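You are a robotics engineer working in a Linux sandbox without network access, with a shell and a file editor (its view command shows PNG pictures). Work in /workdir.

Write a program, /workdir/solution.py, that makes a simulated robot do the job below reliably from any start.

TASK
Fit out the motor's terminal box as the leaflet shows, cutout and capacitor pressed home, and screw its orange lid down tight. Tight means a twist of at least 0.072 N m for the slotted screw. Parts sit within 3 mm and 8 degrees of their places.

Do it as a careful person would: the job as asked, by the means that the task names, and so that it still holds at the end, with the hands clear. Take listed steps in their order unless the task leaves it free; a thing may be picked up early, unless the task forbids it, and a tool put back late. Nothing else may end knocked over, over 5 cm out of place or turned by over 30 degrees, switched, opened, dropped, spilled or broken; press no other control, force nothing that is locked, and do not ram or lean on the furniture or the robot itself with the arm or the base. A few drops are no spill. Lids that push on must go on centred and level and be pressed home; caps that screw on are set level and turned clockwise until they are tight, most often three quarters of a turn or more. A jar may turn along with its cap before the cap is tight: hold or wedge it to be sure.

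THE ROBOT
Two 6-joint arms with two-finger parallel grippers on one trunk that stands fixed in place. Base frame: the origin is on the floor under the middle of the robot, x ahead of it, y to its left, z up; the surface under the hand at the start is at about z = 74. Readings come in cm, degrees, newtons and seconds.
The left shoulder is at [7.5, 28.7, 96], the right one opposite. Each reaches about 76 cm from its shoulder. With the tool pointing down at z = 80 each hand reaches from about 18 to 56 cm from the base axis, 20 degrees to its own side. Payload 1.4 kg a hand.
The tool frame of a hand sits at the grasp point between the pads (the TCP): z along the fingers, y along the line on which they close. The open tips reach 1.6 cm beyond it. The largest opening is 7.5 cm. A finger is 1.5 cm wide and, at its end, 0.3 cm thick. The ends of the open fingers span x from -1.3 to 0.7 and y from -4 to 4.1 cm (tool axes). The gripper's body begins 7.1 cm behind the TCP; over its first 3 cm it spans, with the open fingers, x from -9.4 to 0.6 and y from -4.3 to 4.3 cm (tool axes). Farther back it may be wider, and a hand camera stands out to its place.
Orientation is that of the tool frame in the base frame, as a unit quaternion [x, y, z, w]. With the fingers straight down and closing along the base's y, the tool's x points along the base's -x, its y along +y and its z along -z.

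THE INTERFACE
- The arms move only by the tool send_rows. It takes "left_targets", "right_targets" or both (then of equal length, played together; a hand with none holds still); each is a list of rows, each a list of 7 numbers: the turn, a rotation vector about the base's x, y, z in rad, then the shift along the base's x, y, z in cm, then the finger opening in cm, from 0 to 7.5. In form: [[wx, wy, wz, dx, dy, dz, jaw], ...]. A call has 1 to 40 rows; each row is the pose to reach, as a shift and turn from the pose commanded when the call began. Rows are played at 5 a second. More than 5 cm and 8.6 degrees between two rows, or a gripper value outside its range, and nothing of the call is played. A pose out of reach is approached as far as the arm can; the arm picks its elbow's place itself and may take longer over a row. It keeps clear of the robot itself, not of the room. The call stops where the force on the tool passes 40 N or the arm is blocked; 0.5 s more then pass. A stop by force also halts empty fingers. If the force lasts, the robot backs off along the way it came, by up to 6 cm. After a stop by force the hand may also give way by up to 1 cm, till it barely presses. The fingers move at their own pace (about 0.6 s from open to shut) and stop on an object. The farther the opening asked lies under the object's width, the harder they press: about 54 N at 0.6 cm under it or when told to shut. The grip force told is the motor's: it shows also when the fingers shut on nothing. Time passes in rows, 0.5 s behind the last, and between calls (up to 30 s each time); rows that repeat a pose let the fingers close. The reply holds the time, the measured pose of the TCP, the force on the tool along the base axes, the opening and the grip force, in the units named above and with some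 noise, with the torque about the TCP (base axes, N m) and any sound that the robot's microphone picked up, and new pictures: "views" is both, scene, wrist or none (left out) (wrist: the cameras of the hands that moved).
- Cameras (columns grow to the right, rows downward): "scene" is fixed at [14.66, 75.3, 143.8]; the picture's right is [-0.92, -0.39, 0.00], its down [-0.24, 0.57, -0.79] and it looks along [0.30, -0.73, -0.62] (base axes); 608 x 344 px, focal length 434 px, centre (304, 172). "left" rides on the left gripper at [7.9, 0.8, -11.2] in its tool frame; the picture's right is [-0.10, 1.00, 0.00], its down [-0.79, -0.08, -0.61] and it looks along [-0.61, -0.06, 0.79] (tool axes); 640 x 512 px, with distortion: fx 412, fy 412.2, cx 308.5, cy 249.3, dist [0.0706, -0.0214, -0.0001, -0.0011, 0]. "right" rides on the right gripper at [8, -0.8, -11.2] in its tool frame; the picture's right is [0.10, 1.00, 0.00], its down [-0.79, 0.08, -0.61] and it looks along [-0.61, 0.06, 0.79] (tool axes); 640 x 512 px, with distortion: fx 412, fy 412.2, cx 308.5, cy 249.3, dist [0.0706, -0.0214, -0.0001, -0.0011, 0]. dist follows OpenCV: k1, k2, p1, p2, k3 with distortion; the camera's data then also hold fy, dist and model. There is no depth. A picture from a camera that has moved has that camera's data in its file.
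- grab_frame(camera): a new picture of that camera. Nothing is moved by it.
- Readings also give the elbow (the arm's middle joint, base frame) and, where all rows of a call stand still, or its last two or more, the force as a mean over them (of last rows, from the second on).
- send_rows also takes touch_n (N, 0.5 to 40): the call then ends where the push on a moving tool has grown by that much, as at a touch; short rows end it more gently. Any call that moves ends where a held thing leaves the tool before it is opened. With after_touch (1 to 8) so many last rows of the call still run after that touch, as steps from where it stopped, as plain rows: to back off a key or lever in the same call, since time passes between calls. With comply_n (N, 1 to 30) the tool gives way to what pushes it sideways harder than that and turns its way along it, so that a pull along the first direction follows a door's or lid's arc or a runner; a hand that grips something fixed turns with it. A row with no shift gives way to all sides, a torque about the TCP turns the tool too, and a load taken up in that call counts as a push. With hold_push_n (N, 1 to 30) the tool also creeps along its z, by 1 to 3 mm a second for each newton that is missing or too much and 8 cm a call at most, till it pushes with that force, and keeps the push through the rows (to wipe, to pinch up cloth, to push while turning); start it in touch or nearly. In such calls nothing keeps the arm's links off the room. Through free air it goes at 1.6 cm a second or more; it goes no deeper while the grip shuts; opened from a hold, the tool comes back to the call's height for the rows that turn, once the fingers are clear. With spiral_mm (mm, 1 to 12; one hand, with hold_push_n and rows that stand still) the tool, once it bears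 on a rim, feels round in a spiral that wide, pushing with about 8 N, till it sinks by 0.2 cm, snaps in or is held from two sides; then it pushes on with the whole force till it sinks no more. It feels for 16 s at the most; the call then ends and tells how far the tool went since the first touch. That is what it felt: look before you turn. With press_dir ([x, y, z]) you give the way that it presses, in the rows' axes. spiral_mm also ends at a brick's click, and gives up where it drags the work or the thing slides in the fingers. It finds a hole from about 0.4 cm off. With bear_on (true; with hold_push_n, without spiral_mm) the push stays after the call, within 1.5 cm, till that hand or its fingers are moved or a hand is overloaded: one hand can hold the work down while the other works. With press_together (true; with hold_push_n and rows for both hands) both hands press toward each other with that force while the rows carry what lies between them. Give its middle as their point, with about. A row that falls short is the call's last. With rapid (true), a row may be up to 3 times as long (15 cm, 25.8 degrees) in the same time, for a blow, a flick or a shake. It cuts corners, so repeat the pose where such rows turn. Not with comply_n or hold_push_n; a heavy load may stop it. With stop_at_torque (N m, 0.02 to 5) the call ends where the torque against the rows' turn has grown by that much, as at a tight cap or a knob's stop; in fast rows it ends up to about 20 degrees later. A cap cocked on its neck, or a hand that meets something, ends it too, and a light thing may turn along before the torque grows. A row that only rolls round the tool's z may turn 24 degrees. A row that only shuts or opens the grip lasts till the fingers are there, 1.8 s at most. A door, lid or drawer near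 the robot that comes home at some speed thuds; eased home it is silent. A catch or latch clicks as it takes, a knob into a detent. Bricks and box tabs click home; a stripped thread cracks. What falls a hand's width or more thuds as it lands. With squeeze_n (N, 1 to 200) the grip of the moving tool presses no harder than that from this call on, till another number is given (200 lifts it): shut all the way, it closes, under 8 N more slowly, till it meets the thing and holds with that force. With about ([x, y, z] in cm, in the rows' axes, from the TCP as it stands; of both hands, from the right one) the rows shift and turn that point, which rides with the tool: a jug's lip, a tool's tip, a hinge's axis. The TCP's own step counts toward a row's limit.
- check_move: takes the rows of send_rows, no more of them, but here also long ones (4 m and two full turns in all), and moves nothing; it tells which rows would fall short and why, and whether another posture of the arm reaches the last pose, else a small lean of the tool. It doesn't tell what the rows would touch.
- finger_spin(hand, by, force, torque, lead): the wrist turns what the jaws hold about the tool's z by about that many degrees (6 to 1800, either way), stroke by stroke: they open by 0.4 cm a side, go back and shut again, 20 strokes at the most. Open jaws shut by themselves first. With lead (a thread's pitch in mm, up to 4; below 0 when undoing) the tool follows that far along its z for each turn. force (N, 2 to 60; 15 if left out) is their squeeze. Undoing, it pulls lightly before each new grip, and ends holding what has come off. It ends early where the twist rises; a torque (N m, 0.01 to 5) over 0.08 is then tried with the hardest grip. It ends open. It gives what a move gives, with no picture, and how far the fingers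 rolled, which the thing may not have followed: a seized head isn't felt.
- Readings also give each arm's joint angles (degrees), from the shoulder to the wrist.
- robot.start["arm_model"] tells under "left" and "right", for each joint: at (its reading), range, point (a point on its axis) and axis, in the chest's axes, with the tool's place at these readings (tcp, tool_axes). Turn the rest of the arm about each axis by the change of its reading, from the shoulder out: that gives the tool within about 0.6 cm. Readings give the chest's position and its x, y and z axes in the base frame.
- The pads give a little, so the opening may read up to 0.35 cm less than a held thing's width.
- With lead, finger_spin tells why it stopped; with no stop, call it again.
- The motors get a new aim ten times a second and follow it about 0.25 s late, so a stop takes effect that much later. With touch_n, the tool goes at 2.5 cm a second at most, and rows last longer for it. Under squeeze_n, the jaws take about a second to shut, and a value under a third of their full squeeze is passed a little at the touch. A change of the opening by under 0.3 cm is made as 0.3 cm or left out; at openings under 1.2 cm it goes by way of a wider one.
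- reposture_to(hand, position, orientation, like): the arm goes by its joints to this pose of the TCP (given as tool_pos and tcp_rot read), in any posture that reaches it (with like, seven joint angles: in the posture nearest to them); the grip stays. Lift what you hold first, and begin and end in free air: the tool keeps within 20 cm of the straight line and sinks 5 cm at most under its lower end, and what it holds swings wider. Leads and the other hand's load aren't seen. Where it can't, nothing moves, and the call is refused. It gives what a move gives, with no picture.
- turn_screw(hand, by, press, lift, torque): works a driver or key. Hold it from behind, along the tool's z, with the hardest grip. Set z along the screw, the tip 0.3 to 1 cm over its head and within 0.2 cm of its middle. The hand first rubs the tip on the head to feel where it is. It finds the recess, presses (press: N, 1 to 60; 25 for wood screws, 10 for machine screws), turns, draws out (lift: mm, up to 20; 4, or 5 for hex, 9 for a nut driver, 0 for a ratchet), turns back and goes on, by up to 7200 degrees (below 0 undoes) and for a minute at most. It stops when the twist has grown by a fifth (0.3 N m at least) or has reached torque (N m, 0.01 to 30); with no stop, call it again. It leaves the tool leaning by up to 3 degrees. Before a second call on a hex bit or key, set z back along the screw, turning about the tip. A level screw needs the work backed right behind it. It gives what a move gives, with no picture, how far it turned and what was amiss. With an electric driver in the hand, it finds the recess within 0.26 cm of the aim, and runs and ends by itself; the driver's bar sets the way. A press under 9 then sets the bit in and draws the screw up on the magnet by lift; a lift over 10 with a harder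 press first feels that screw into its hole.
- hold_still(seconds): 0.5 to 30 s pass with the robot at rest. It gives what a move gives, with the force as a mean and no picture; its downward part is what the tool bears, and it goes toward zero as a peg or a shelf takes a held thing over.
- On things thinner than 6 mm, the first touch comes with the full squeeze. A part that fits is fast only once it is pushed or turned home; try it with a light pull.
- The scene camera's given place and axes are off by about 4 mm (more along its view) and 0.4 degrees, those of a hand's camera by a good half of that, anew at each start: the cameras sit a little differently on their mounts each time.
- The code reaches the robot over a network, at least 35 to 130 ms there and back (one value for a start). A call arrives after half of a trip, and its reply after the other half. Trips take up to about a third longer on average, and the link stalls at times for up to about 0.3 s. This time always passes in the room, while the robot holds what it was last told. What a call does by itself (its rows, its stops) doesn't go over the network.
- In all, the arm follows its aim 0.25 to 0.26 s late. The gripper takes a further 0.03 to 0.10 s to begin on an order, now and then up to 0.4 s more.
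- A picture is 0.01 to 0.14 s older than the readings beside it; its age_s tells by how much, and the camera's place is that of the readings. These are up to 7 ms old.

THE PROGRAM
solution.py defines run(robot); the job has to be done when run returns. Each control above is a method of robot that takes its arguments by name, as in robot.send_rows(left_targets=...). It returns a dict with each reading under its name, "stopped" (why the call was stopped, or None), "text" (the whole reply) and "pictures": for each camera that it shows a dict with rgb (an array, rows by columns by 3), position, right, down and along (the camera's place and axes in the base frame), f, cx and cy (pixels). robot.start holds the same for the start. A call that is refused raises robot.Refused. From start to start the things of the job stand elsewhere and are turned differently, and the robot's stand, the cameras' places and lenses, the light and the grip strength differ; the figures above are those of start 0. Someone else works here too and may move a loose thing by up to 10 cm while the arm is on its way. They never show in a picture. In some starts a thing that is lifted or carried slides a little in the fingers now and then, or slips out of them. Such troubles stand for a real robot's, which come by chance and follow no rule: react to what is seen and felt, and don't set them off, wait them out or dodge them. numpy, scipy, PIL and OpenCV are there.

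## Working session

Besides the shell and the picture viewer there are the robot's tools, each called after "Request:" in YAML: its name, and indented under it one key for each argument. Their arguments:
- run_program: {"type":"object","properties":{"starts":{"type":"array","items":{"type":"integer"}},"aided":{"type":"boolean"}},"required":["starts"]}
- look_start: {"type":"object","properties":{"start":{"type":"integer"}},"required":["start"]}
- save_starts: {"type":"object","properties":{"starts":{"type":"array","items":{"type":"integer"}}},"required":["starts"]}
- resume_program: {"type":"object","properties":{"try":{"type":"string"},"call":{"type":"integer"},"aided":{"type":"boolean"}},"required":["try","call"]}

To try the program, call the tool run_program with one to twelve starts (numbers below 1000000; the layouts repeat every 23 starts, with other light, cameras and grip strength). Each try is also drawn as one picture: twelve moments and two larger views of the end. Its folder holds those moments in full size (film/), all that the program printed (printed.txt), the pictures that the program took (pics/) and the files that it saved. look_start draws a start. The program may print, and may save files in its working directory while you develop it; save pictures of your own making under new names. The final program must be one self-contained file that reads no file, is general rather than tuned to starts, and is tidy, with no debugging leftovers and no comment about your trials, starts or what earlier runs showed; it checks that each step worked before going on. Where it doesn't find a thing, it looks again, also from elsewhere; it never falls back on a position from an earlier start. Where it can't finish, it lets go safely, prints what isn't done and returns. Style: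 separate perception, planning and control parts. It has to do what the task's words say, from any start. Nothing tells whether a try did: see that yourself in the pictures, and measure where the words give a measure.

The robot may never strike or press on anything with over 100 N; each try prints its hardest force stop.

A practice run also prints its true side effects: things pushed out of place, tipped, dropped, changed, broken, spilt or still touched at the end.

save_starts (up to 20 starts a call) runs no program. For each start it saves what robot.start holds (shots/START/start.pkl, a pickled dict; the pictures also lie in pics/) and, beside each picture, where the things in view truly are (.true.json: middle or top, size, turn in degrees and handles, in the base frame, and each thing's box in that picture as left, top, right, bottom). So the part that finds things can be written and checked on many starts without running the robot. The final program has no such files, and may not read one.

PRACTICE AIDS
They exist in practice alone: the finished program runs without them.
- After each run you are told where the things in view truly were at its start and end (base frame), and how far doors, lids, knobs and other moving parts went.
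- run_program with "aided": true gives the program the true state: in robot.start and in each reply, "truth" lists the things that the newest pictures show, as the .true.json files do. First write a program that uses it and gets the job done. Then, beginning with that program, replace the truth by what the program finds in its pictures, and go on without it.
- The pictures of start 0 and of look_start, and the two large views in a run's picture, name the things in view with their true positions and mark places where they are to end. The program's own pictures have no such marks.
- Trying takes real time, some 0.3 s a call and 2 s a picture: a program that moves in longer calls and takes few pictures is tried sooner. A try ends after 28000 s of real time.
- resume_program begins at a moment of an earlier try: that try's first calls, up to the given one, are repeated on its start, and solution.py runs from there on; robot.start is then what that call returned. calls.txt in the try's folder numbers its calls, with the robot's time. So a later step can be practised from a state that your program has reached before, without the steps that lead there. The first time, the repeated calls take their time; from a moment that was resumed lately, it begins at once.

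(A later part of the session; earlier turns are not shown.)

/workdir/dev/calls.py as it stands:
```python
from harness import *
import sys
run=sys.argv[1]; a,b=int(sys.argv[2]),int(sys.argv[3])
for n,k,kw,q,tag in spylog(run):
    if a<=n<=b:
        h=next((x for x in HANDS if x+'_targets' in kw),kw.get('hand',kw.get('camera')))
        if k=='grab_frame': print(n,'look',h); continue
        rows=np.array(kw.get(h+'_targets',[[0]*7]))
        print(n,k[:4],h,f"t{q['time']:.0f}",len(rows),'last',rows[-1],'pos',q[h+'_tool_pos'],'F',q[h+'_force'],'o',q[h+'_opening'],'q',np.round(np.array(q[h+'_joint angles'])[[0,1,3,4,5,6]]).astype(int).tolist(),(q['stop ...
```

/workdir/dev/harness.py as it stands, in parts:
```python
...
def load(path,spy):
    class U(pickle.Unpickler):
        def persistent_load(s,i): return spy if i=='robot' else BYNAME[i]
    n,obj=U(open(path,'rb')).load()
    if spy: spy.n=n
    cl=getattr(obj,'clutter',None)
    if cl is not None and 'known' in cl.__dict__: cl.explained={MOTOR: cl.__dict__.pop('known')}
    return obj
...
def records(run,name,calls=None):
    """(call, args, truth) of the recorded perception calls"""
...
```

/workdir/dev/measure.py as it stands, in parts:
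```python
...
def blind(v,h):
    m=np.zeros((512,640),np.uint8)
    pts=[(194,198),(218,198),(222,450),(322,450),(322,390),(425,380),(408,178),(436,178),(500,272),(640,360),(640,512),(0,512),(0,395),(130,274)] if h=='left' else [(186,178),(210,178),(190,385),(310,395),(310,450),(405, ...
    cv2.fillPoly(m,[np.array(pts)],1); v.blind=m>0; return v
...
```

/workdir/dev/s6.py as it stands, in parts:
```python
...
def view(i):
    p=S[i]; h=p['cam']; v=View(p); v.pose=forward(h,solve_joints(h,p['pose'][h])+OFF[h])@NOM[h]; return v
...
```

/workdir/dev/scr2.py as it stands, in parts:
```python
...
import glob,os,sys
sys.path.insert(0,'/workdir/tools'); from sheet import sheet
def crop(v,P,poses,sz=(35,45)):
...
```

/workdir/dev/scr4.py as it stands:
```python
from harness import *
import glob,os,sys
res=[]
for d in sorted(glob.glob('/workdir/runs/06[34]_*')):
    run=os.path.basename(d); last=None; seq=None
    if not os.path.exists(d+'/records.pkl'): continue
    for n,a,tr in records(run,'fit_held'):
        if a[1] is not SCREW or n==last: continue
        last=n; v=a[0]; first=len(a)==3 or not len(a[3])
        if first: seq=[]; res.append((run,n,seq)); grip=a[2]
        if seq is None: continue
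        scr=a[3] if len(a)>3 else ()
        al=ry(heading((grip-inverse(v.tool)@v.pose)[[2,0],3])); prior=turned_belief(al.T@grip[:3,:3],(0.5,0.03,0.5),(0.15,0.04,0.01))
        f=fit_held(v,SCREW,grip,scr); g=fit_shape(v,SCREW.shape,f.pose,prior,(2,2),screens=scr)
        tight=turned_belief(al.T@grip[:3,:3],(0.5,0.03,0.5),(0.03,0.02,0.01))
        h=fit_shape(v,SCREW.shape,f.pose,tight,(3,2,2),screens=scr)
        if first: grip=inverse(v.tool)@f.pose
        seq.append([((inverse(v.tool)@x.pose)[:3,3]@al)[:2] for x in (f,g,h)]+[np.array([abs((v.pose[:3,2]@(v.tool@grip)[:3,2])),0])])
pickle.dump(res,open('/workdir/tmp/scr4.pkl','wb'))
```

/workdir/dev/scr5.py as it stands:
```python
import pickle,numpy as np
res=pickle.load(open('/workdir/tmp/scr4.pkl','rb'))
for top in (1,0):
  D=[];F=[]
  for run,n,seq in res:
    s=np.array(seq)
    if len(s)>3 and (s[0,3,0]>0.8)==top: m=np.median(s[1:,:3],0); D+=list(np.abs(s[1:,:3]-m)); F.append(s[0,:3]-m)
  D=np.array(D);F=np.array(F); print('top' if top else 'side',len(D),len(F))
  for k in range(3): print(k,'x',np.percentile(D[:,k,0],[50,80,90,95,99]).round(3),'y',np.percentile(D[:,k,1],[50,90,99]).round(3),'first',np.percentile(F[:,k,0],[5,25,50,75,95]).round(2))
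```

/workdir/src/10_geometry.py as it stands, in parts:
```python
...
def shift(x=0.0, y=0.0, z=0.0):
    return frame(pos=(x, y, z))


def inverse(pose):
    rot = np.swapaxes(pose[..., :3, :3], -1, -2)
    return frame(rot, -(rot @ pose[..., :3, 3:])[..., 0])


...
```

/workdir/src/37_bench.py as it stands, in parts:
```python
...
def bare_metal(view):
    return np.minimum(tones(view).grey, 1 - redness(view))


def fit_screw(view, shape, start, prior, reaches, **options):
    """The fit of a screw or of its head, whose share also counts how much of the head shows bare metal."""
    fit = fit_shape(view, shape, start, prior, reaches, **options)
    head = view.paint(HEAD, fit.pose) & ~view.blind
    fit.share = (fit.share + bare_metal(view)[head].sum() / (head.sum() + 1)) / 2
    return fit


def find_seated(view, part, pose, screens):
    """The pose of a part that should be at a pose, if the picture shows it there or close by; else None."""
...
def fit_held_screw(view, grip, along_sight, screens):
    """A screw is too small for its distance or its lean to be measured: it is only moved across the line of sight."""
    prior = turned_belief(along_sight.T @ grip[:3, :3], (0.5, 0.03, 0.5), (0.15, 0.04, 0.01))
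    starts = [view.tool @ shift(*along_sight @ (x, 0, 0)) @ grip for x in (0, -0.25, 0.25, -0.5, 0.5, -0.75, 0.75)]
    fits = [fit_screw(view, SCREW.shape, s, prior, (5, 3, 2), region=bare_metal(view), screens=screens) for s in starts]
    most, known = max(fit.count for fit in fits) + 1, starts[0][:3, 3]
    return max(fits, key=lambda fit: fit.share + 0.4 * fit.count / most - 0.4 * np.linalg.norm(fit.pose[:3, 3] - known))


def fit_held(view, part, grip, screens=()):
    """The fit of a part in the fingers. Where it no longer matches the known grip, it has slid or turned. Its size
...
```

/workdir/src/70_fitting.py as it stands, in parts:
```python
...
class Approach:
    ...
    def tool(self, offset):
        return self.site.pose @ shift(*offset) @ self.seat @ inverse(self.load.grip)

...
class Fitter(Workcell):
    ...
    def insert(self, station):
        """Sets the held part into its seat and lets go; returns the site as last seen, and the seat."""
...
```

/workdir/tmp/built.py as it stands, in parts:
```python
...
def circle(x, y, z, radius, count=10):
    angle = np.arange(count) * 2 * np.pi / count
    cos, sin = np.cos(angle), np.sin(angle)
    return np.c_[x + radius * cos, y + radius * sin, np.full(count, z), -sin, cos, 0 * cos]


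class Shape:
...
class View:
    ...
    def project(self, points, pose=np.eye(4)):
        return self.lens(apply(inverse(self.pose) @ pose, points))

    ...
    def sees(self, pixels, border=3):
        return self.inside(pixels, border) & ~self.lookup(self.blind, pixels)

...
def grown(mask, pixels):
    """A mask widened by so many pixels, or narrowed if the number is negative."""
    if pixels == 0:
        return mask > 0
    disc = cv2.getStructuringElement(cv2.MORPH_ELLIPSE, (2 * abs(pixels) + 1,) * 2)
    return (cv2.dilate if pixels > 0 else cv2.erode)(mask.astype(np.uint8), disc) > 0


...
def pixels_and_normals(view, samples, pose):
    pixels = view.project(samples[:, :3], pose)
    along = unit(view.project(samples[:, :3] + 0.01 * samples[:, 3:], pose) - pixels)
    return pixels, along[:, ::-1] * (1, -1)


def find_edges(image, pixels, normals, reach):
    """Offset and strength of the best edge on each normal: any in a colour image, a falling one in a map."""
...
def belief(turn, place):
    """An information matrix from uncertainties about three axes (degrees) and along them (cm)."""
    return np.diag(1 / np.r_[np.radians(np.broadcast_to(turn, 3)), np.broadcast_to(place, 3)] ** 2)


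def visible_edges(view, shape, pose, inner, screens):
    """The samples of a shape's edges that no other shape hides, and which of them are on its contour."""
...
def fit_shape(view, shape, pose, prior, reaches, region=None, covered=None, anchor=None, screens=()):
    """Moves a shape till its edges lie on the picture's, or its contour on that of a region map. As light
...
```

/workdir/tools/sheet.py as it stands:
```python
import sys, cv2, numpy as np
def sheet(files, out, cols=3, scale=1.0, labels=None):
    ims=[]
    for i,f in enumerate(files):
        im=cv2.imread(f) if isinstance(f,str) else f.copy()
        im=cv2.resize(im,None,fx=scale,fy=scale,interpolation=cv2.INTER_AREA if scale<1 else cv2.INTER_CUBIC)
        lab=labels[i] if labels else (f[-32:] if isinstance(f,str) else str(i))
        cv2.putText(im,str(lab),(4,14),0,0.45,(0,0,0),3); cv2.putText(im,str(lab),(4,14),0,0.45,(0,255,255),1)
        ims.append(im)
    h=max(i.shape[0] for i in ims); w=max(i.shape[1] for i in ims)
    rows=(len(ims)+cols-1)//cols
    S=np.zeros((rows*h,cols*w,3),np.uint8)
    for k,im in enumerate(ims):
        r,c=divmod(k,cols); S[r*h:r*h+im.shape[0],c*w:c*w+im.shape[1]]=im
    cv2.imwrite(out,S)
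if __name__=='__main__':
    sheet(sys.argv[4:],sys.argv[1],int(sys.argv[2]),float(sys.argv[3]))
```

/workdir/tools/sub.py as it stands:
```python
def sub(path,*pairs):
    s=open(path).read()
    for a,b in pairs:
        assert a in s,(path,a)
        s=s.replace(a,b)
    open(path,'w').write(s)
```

```bash
cd /workdir/dev; cat > scr6.py <<'E'
from scr2 import *
ims=[];lab=[]
for run,n0 in (('064_start30',413),('064_start37',348),('064_start44',402),('064_start24',546),('064_start38',283)):
    last=None;k=0
    for n,a,tr in records(run,'fit_held',range(n0,n0+14)):
        if n==last or k>=6: continue
        last=n; v=a[0]
        if k==0: grip=a[2]
        f=fit_held(v,SCREW,grip,*a[3:])
        if k==0: grip=inverse(v.tool)@f.pose
        c=v.project((v.tool@shift(z=1.3))[None,:3,3])[0].astype(int); sz=np.array((26,32))
        im=cv2.resize(v.rgb[c[1]-32:c[1]+32,c[0]-26:c[0]+26,::-1].copy(),None,fx=4,fy=4,interpolation=cv2.INTER_CUBIC)
        b=cv2.resize(v.blind[c[1]-32:c[1]+32,c[0]-26:c[0]+26].astype(np.uint8),None,fx=4,fy=4,interpolation=0); im[(b>0)&~grown(b>0,-1)]=(255,200,0)
        for p in (v.project(lib.visible_edges(v,SCREW.shape,f.pose,False,a[3] if len(a)>3 else ())[0][:,:3],f.pose)-c+sz+.5)*4: cv2.circle(im,tuple(p.round().astype(int).tolist()),1,(0,255,0),-1)
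        ims.append(im); lab.append(f'{n} {(inverse(v.tool)@f.pose)[0,3]:.2f}'); k+=1
    while len(ims)%6: ims.append(ims[-1]*0); lab.append('')
sheet(ims,'/workdir/tmp/a.jpg',6,1.0,lab)
E
python scr6.py
```

```text
(no output)
```

View /workdir/tmp/a.jpg

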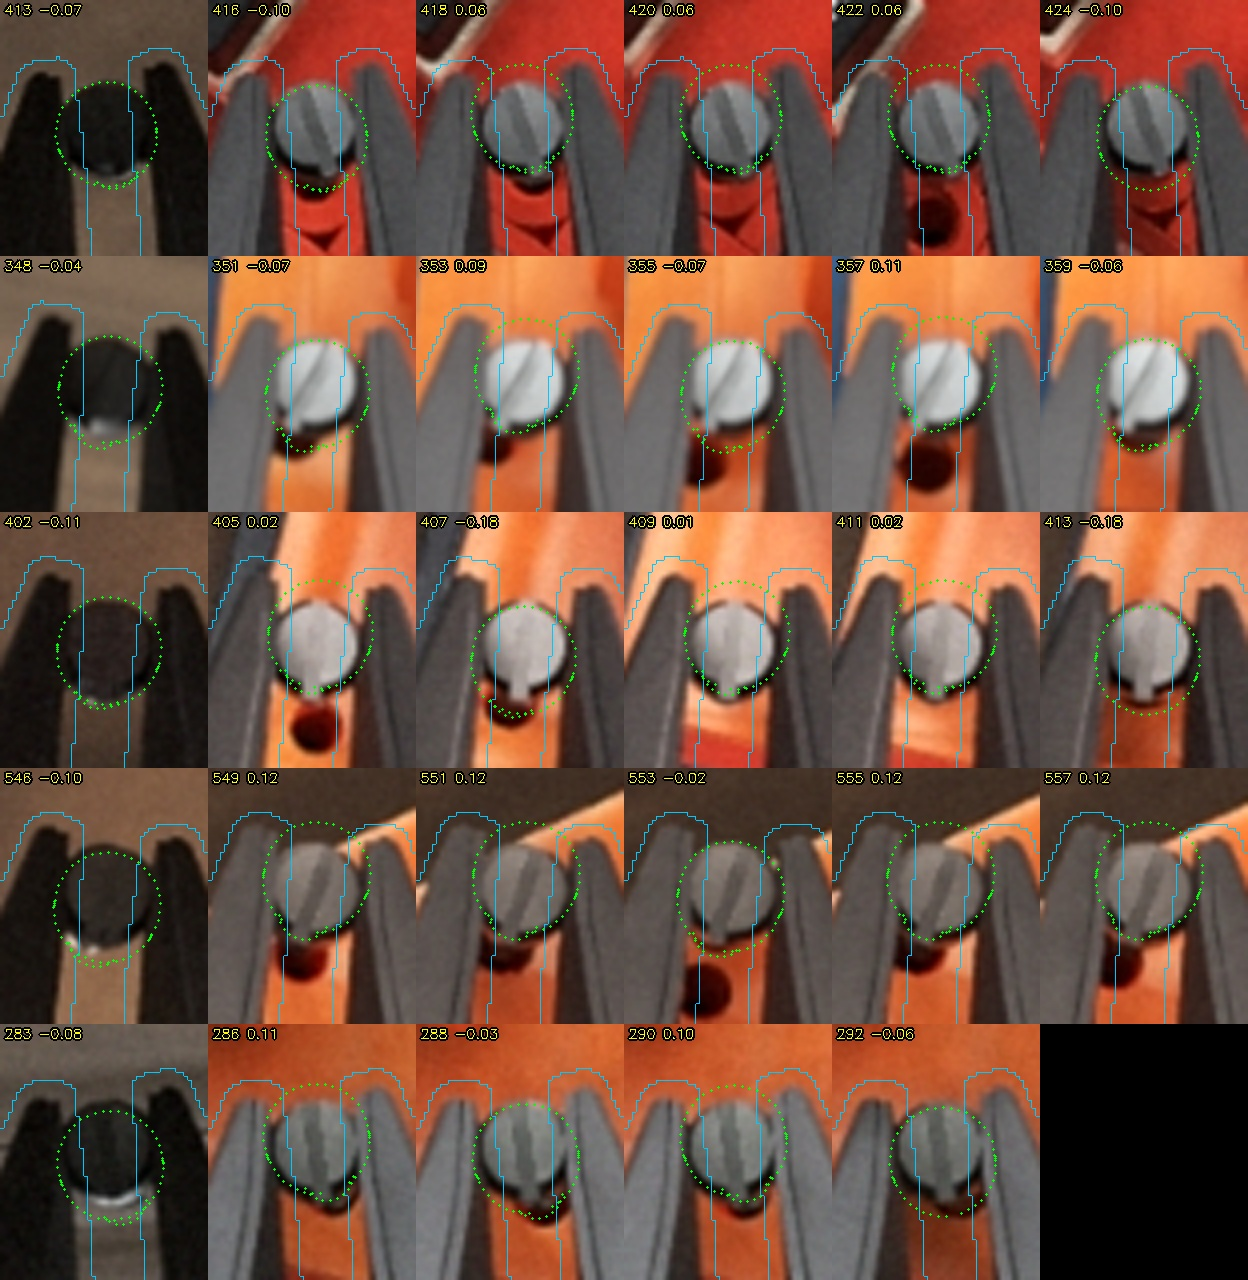

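```bash
cd /workdir/dev; grep -n "HEAD_RADIUS" ../src/*.py | cut -c1-170; cat > scr7.py <<'E'
from scr2 import *
import collections
def mk(R,H=0.33,ch=0.05,r=0.25,L=1.46):
    head=rod(2,(0,0,0),(0,R),(H-ch,R),(H,R-ch)); sh=rod(2,(0,0,0),(-L,r-.06),(.07-L,r),(0,r)); return Shape([head,sh],[],0.05),Shape([head],[],0.04)
M={R:mk(R) for R in (0.38,0.40,0.42,0.44,0.46)}
out=collections.defaultdict(list); ims=[];lab=[]
for d in sorted(glob.glob('/workdir/runs/06[34]_*')):
    run=os.path.basename(d)
    if not os.path.exists(d+'/records.pkl'): continue
    for n,a,tr in records(run,'find_seated'):
        if a[1] is not SCREW: continue
        v,_,pose,scr=a
        if out['n']==[]: print([t for t in tr if 'slotted' in t['name']][:1]); out['n']=[1]
        P=find_seated(*a)
        if P is None: continue
        row=[]
        for R,(sh,hd) in M.items():
            f=fit_shape(v,hd,P,belief(0.3,(0.1,0.1,0.03)),(4,3,2,2),region=bare_metal(v))
            s,_=lib.visible_edges(v,hd,f.pose,False,()); px,nm=pixels_and_normals(v,s,f.pose); ok=v.sees(px)
            off,st=find_edges(bare_metal(v),px[ok],nm[ok],4); off2,st2=find_edges(v.image,px[ok],nm[ok],3)
            sc=v.focal[0]/np.linalg.norm(f.pose[:3,3]-v.pose[:3,3])
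            row.append((f.share,np.median(off[st>5])/sc,np.median(off2[st2>5])/sc))
        out['r'].append(row)
r=np.array(out['r']); print(len(r)); print(np.nanmedian(r,0)); print(np.nanpercentile(r[:,2,2],[10,25,75,90]))
E
python scr7.py
```

```text
../src/20_shapes.py:183:HEAD_RADIUS, HEAD_HEIGHT, SHANK_RADIUS, SHANK_LENGTH = 0.46, 0.33, 0.25, 1.46
../src/20_shapes.py:187:    head = rod(2, (0, 0, 0), (0, HEAD_RADIUS), (HEAD_HEIGHT - 0.05, HEAD_RADIUS), (HEAD_HEIGHT, HEAD_RADIUS - 0.05))
../src/25_parts.py:66:             [ry(79.5)], [(Y, 2 * HEAD_RADIUS, [HEAD_HEIGHT / 2 * Z]), (ry(10.5) @ Z, 1.8, [-0.56 * Z])],
[{'name': 'slotted screw', 'centre': [30.9, 28.5, 74.4], 'size': [0.9, 0.9, 1.8], 'yaw': 167.0, 'tilt': 79, 'foot_top_z': [73.7, 75.0]}]
60
[[ 0.94 -0.01  0.01]
 [ 0.74 -0.02  0.01]
 [ 0.47 -0.04  0.  ]
 [ 0.34 -0.06 -0.  ]
 [ 0.31 -0.07 -0.02]]
[-0.02 -0.01  0.02  0.03]
```

```bash
cd /workdir; sed -i 's/SHANK_LENGTH = 0.46, 0.33, 0.25, 1.46/SHANK_LENGTH = 0.4, 0.33, 0.24, 1.46/' src/20_shapes.py; sed -i 's/\[(Y, 2 \* HEAD_RADIUS, \[HEAD_HEIGHT/[(Y, 0.88, [HEAD_HEIGHT/' src/25_parts.py; cd dev; python scr4.py; python scr5.py; python - <<'E'
import pickle,numpy as np
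res=pickle.load(open('/workdir/tmp/scr4.pkl','rb'))
for run,n,seq in res:
    s=np.array(seq)
    if len(s)>3:
        x=s[:,1,0]-np.median(s[1:,1,0])
        if np.abs(x).max()>0.12: print(run[-2:],n,'top' if s[0,3,0]>0.8 else 'side',' '.join(f'{100*v:.0f}' for v in x[:16]))
E
```

```text
top 406 61
0 x [0.007 0.032 0.073 0.091 0.132] y [0.004 0.027 0.051] first [-0.13 -0.05 -0.02  0.01  0.04]
1 x [0.006 0.019 0.043 0.071 0.115] y [0.006 0.025 0.053] first [-0.09 -0.01  0.    0.02  0.04]
2 x [0.006 0.026 0.051 0.087 0.115] y [0.004 0.026 0.055] first [-0.11 -0.03 -0.    0.02  0.04]
side 95 16
0 x [0.031 0.132 0.277 0.309 0.497] y [0.011 0.046 0.074] first [-0.07  0.03  0.09  0.14  0.31]
1 x [0.024 0.158 0.244 0.271 0.523] y [0.004 0.039 0.072] first [-0.07  0.01  0.04  0.17  0.29]
2 x [0.025 0.154 0.262 0.291 0.5  ] y [0.008 0.037 0.065] first [-0.05  0.02  0.06  0.14  0.28]
23 412 side 19 -9 -0 0 2 2
23 504 side 22 -0 -1 0 21 10
26 437 side 4 2 1 2 2 -15 -24 -4 5 0 5 -6 1 -1 -75 -15
26 527 side 17 -0 -0 0 4
27 375 side -0 -20 0 0 -0 1 -10 -0 -26 -37 0 1 1
29 374 side -2 -20 11 11 -11
32 313 top -15 -1 0 -0 34
33 457 side 3 -0 -0 0 4 17
35 518 side 1 1 -26 -27 11 0 -0 13
36 502 side 13 -3 28 -3 3
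39 388 top -0 -2 -2 0 19 3
30 590 top -0 3 -1 1 3 -1 5 2 -1 -1 13 6 12 -0 -0 -0
37 557 top -13 0 0 -1 -0
38 283 top -31 1 0 0 -5 -3
38 452 side 0 1 1 -4 -19 -1 14
40 414 side 31 0 -9 -0 7
43 474 side 9 1 -2 0 -3 19
44 553 side -21 -34 -2 2 51
48 291 side 28 0 26 -20 25 -7 -11 19
```

```bash
cd /workdir; python - <<'E'
import sys; sys.path.insert(0,'/workdir/tools')
from sub import sub
sub('/workdir/src/37_bench.py',('''    fit.share = (fit.share + bare_metal(view)[head].sum() / (head.sum() + 1)) / 2
''','''    fit.share = (fit.share + min(bare_metal(view)[head].sum() / (0.7 * head.sum() + 1), 1)) / 2
'''),('''    starts = [view.tool @ shift(*along_sight @ (x, 0, 0)) @ grip for x in (0, -0.25, 0.25, -0.5, 0.5, -0.75, 0.75)]
    fits = [fit_screw(view, SCREW.shape, s, prior, (5, 3, 2), region=bare_metal(view), screens=screens) for s in starts]
''','''    starts = [view.tool @ shift(*along_sight @ (x, 0, 0)) @ grip for x in (0, -0.25, 0.25, -0.5, 0.5, -0.75, 0.75)]
    starts += [fit_shape(view, SCREW.shape, s, prior, (5, 3, 2), bare_metal(view), screens=screens).pose for s in starts[:3]]
    fits = [fit_screw(view, SCREW.shape, start, prior, (3, 2, 2), screens=screens) for start in starts]
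'''))
E
cd dev; python scr4.py; python scr5.py | grep -v "^[12] "; python - <<'E'
import pickle,numpy as np
res=pickle.load(open('/workdir/tmp/scr4.pkl','rb'))
for run,n,seq in res:
    s=np.array(seq)
    if len(s)>3:
        x=s[:,0,0]-np.median(s[1:,0,0])
        if np.abs(x).max()>0.12: print(run[-2:],n,'top' if s[0,3,0]>0.8 else 'side',' '.join(f'{100*v:.0f}' for v in x[:16]))
E
```

```text
top 406 61
0 x [0.005 0.016 0.03  0.045 0.104] y [0.005 0.023 0.055] first [-0.02  0.    0.01  0.03  0.04]
side 95 16
0 x [0.01  0.031 0.052 0.074 0.239] y [0.003 0.012 0.061] first [-0.01  0.01  0.01  0.03  0.1 ]
26 527 side 17 -0 0 -0 19
29 374 side 2 2 1 -1 -24
32 447 top 3 -18 -0 0 0
39 388 top 1 -1 0 1 -0 26
30 797 top -4 -3 -3 -3 -1 1 1 3 3 5 5 -29 -24
43 474 side 2 3 -0 -0 0 22
44 553 side 7 -1 -1 1 29
```

```bash
cd /workdir; cut -c1-200 runs/064_start45/log.txt | grep -v " aim \|bear\| hold \|lid off\|Trying\| again\|stock" | head -32; echo; cut -c1-200 runs/064_start34/log.txt | grep -v " aim \|bear\| hold \|lid off\|Trying" | sed -n '/grommet/,$p' | head -30
```

```text
[0 t=0] ===== look over the bench
CHECKPOINT survey call 43 t=94.6
[43 t=95] ===== fit the terminal block
[45 t=117] PLAN terminal block [ 43.31 -11.56] rest 0 score 0.89 left stop [ 33.59 -16.83] lean -20 cost 2.6 ASKEW tilt -2 yaw 4 o 2.8 true ([43.9, -11.1, 74.7], 0, -20.0)
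picked terminal block left w1.6 lean -20/-20 cost 2.6 [0.01 0.   1.07] [ 0.   -0.    1.05] 1.54
  grip change [0. 0. 0.] [0. 0. 0.] goal
[62 t=142] put down [ 33.71 -17.07]
[64 t=147] PLAN terminal block [ 33.86 -16.8 ] rest 0 score 1.00 left stop [47.59  0.17] lean -20 cost 2.6 ASKEW tilt -2 yaw -3 o 2.8 true ([34.1, -16.6, 74.7], 0, -59.0)
picked terminal block left w1.6 lean -20/-20 cost 2.6 [0.01 0.   1.07] [ 0.   -0.    1.05] 1.54
  grip change [0. 0. 0.] [0. 0. 0.] goal
[79 t=170] put down [47.65  0.24]
[83 t=177] LOST terminal block [47.65  0.24] ([47.7, 0.3, 74.7], 0, -28.0)
[94 t=199] LOST terminal block [55.09 -8.66] ([47.7, 0.3, 74.7], 0, -28.0)
[100 t=209] PLAN terminal block [47.32  0.13] rest 0 score 0.84 left stop [ 35.59 -15.83] lean -15 cost 2.0 ASKEW tilt 1 yaw -3 o 5.0 true ([47.7, 0.3, 74.7], 0, -28.0)
picked terminal block left w3.8 lean -15/-15 cost 2.0 [ 0.   -0.    1.06] [ 0.   -0.    1.05] 3.75
  grip change [0. 0. 0.] [0. 0. 0.] goal
[118 t=237] put down [ 35.56 -16.  ]
[120 t=242] PLAN terminal block [ 35.66 -15.73] rest 0 score 1.00 left stop [49.59  2.17] lean -9 cost 2.3 ASKEW tilt -9 yaw 1 o 2.8 true ([35.9, -15.5, 74.7], 0, 31.0)
picked terminal block left w1.6 lean -9/-9 cost 2.3 [-0.    0.02  1.14] [ 0.   -0.    1.05] 1.54
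  grip change [0. 0. 0.] [0. 0. 0.] goal
[137 t=264] put down [49.73  2.34]
[141 t=269] LOST terminal block [49.73  2.34] ([50.0, 2.4, 74.7], 0, 60.0)
[151 t=285] PLAN terminal block [49.6   2.18] rest 0 score 1.04 left stop [48.59 -3.83] lean -3 cost 1.9 ASKEW tilt -3 yaw -1 o 2.8 true ([50.0, 2.4, 74.7], 0, 60.0)
picked terminal block left w1.6 lean -3/-3 cost 1.9 [-0.    0.01  1.09] [ 0.   -0.    1.05] 1.54
  grip change [0. 0. 0.] [0. 0. 0.] goal
[168 t=311] put down [48.67 -3.53]
[170 t=314] PLAN terminal block [48.6  -3.54] rest 0 score 1.00 left stop [49.59  2.17] lean -16 cost 2.8 ASKEW tilt 8 yaw 4 o 5.0 true ([49.1, -3.1, 74.7], 0, -150.0)
picked terminal block left w3.8 lean -16/-16 cost 2.8 [-0.13  0.02  1.3 ] [-0.15 -0.    1.22] 3.78
  grip change [0. 0. 0.] [0. 0. 0.] goal
[186 t=336] put down [49.69  2.17]
[186 t=336] TROUBLE the terminal block does not get any nearer to its place
[193 t=349] LOST terminal block [49.69  2.17] ([50.1, 2.6, 74.7], 0, 177.0)

[234 t=425] ===== fit the grommet
[236 t=430] PLAN grommet [ 17.46 -27.01] rest 0 score 0.99 right stop [ 25.79 -17.82] lean 25 cost 10.9  true ([17.5, -27.0, 74.9], 0, -173.0)
 again None
[238 t=443] TROUBLE the grommet is no longer where it was
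  [239 t=444.6] right hand out of reach, approached as far as the arm can: row 3 (row 3: the arm would meet the robot's body; short by 0.4 cm and 0.0 degrees)
[239 t=445] TROUBLE a pose was out of the right arm's reach
[241 t=448] PLAN grommet [ 17.45 -26.98] rest 0 score 0.99 right stop [ 25.79 -17.82] lean 25 cost 10.8  true ([17.5, -27.0, 74.9], 0, -173.0)
 again None
[244 t=462] TROUBLE the grommet is no longer where it was
  [245 t=463.4] right hand out of reach, approached as far as the arm can: row 4 (row 4: the arm would meet the robot's body; short by 0.8 cm and 0.0 degrees)
[245 t=463] TROUBLE a pose was out of the right arm's reach
[251 t=482] PLAN grommet [ 17.34 -27.55] rest 0 score 0.99 right stop [ 25.79 -17.82] lean 25 cost 12.3  true ([17.5, -27.0, 74.9], 0, -173.0)
  [257 t=507.2] the right forearm leant on something, up to 11 N | stopped in row 11 (right hand): the arm was blocked; the commanded pose is now the measured one
[258 t=508] TROUBLE stopped in row 11 (right hand): the arm was blocked; the commanded pose is now the measured one
[265 t=527] PLAN grommet [ 17.41 -27.53] rest 0 score 0.99 right stop [ 25.79 -17.82] lean 25 cost 12.3  true ([17.5, -27.0, 74.9], 0, -173.0)
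  [269 t=548.0] the right forearm leant on something, up to 11 N | stopped in row 6 (right hand): the arm was blocked; the commanded pose is now the measured one
[270 t=549] TROUBLE stopped in row 6 (right hand): the arm was blocked; the commanded pose is now the measured one
[274 t=553] PLAN grommet [ 17.46 -26.98] rest 0 score 0.99 right stop [ 25.79 -17.82] lean 25 cost 10.8  true ([17.5, -27.0, 74.9], 0, -173.0)
 again None
[276 t=562] TROUBLE the grommet is no longer where it was
  [277 t=564.0] right hand out of reach, approached as far as the arm can: row 4 (row 4: the arm would meet the robot's body; short by 0.9 cm and 0.0 degrees)
[277 t=564] TROUBLE a pose was out of the right arm's reach
[283 t=583] PLAN grommet [ 17.32 -27.51] rest 0 score 0.99 right stop [ 25.79 -17.82] lean 25 cost 11.7  true ([17.5, -27.0, 74.9], 0, -173.0)
 again None
[290 t=613] TROUBLE the grommet is no longer where it was
  [291 t=614.8] right hand out of reach, approached as far as the arm can: row 3 (row 3: the arm would meet the robot's body; short by 0.7 cm and 0.0 degrees)
[291 t=615] TROUBLE a pose was out of the right arm's reach
[297 t=634] PLAN grommet [ 17.33 -27.53] rest 0 score 0.99 right stop [ 25.79 -17.82] lean 25 cost 12.1  true ([17.5, -27.0, 74.9], 0, -173.0)
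  [303 t=665.6] the right forearm leant on something, up to 28 N | stopped in row 9 (right hand): the arm was blocked (forearm on something outside); the commanded pose is now the measured one
[304 t=666] TROUBLE stopped in row 9 (right hand): the arm was blocked (forearm on something outside); the commanded pose is now the measured one
```

```bash
cd /workdir; python tools/sheet.py tmp/a.jpg 6 0.5 $(ls runs/064_start45/pics/*.png | head -24); head -5 runs/064_start45/log.txt | cut -c1-300; cd dev; python calls.py 064_start45 1 43 | cut -c1-170 | grep -v look | sed 's/last.*pos/pos/' | head -30
```

```text
[0 t=0] ===== look over the bench
[43 t=95] stock [('block', [43.0, -11.0]), ('utout', [36.0, -24.0]), ('screw', [24.0, -27.0]), ('screw', [24.0, -25.0]), ('citor', [59.0, -4.0]), ('screw', [28.0, -38.0]), ('ommet', [53.0, -12.0]), ('lid', [28.0, -51.0])]
CHECKPOINT survey call 43 t=94.6
[43 t=95] ===== fit the terminal block
[45 t=117] PLAN terminal block [ 43.31 -11.56] rest 0 score 0.89 left stop [ 33.59 -16.83] lean -20 cost 2.6 ASKEW tilt -2 yaw 4 o 2.8 true ([43.9, -11.1, 74.7], 0, -20.0)
1 send left t3 11 pos [20.24, 47.0, 107.18] F [0.1, 0.7, 1.3] o 7.51 q [-50, -25, 105, 70, 90, 0]  
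2 send right t6 11 pos [20.28, -47.13, 107.11] F [-0.1, 0.2, -0.5] o 7.51 q [-50, -25, 105, 70, 90, 0]  
4 send left t11 20 pos [42.48, 1.43, 107.79] F [0.8, -0.3, 0.2] o 7.51 q [26, 6, 96, 31, 70, 79]  
5 send left t13 9 pos [31.55, -15.88, 107.69] F [-0.9, 0.1, -0.1] o 7.51 q [49, 16, 92, 19, 64, 104]  
7 send left t15 7 pos [42.16, -14.44, 106.15] F [-2.0, 1.4, -1.6] o 7.51 q [35, 42, 61, 36, 36, 108]  
9 send left t18 10 pos [24.76, -22.92, 110.41] F [0.9, -1.0, 0.3] o 7.51 q [68, 32, 48, 58, 95, 100]  
11 send left t23 20 pos [32.31, -21.37, 103.98] F [0.4, -1.3, 1.0] o 7.51 q [72, 43, 46, 48, 110, -47]  
12 send left t25 11 pos [34.44, -25.09, 104.65] F [-0.6, 0.8, -0.9] o 7.51 q [73, 48, 45, 44, 117, -105]  
14 send left t28 10 pos [31.64, -16.46, 105.03] F [0.3, -3.3, 1.3] o 7.51 q [73, 16, 103, 3, 115, -106]  
16 send left t33 20 pos [41.97, 36.72, 106.23] F [-2.1, -1.1, -2.5] o 7.51 q [-2, -9, 104, 43, 100, -42]  
17 send left t37 16 pos [20.36, 47.06, 107.35] F [0.5, 0.6, 0.4] o 7.51 q [-50, -25, 105, 70, 90, 0]  
18 send right t41 18 pos [37.4, -38.48, 102.16] F [-0.7, -0.4, 0.4] o 7.51 q [-37, -5, 112, 61, 59, 108]  
20 send right t45 17 pos [40.16, -28.35, 101.92] F [0.5, 0.5, -0.3] o 7.51 q [3, 8, 86, 78, 105, 92]  
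22 send right t49 13 pos [37.79, -31.87, 102.04] F [-0.6, 0.5, -0.1] o 7.51 q [1, 13, 80, 79, 102, 14]  
24 send right t53 19 pos [41.7, -32.43, 101.63] F [0.6, -0.4, 0.3] o 7.51 q [13, 11, 91, 74, 113, -100]  
26 send right t58 20 pos [32.91, -32.92, 102.07] F [0.5, -0.3, 0.4] o 7.51 q [21, -34, 139, 41, 121, -103]  
28 send right t66 20 pos [21.21, -46.56, 106.25] F [-0.1, 0.6, -0.7] o 7.51 q [-43, -26, 108, 67, 94, -9]  
29 send right t68 5 pos [20.39, -47.05, 107.12] F [-0.5, 0.3, -1.7] o 7.51 q [-49, -25, 105, 69, 91, 0]  
30 send left t71 15 pos [22.16, 21.62, 104.01] F [-1.2, 0.5, -2.8] o 7.51 q [12, -28, 113, 75, 67, -20]  
32 send left t73 6 pos [24.41, 18.39, 102.91] F [0.3, 0.5, -0.3] o 7.51 q [35, -32, 120, 59, 93, -3]  
34 send left t76 11 pos [29.12, 9.01, 103.51] F [-0.3, 0.6, 1.0] o 7.51 q [55, -21, 120, 40, 104, -46]  
36 send left t80 14 pos [33.35, 8.54, 102.16] F [0.0, -0.6, 0.1] o 7.51 q [30, -2, 101, 58, 60, -71]  
38 send left t85 20 pos [51.05, 7.44, 108.23] F [3.4, 0.7, 0.9] o 7.51 q [13, 21, 76, 42, 61, 80]  
39 send left t86 5 pos [53.9, 8.29, 108.99] F [0.8, 0.5, -0.1] o 7.51 q [11, 23, 73, 41, 61, 95]  
41 send left t91 20 pos [48.97, 3.1, 102.18] F [-4.1, 2.8, -2.3] o 7.51 q [34, 33, 57, 56, 98, 8]  
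42 send left t95 15 pos [47.87, 0.72, 104.28] F [-1.3, 1.1, -1.1] o 7.51 q [47, 40, 47, 64, 120, -43]  
```

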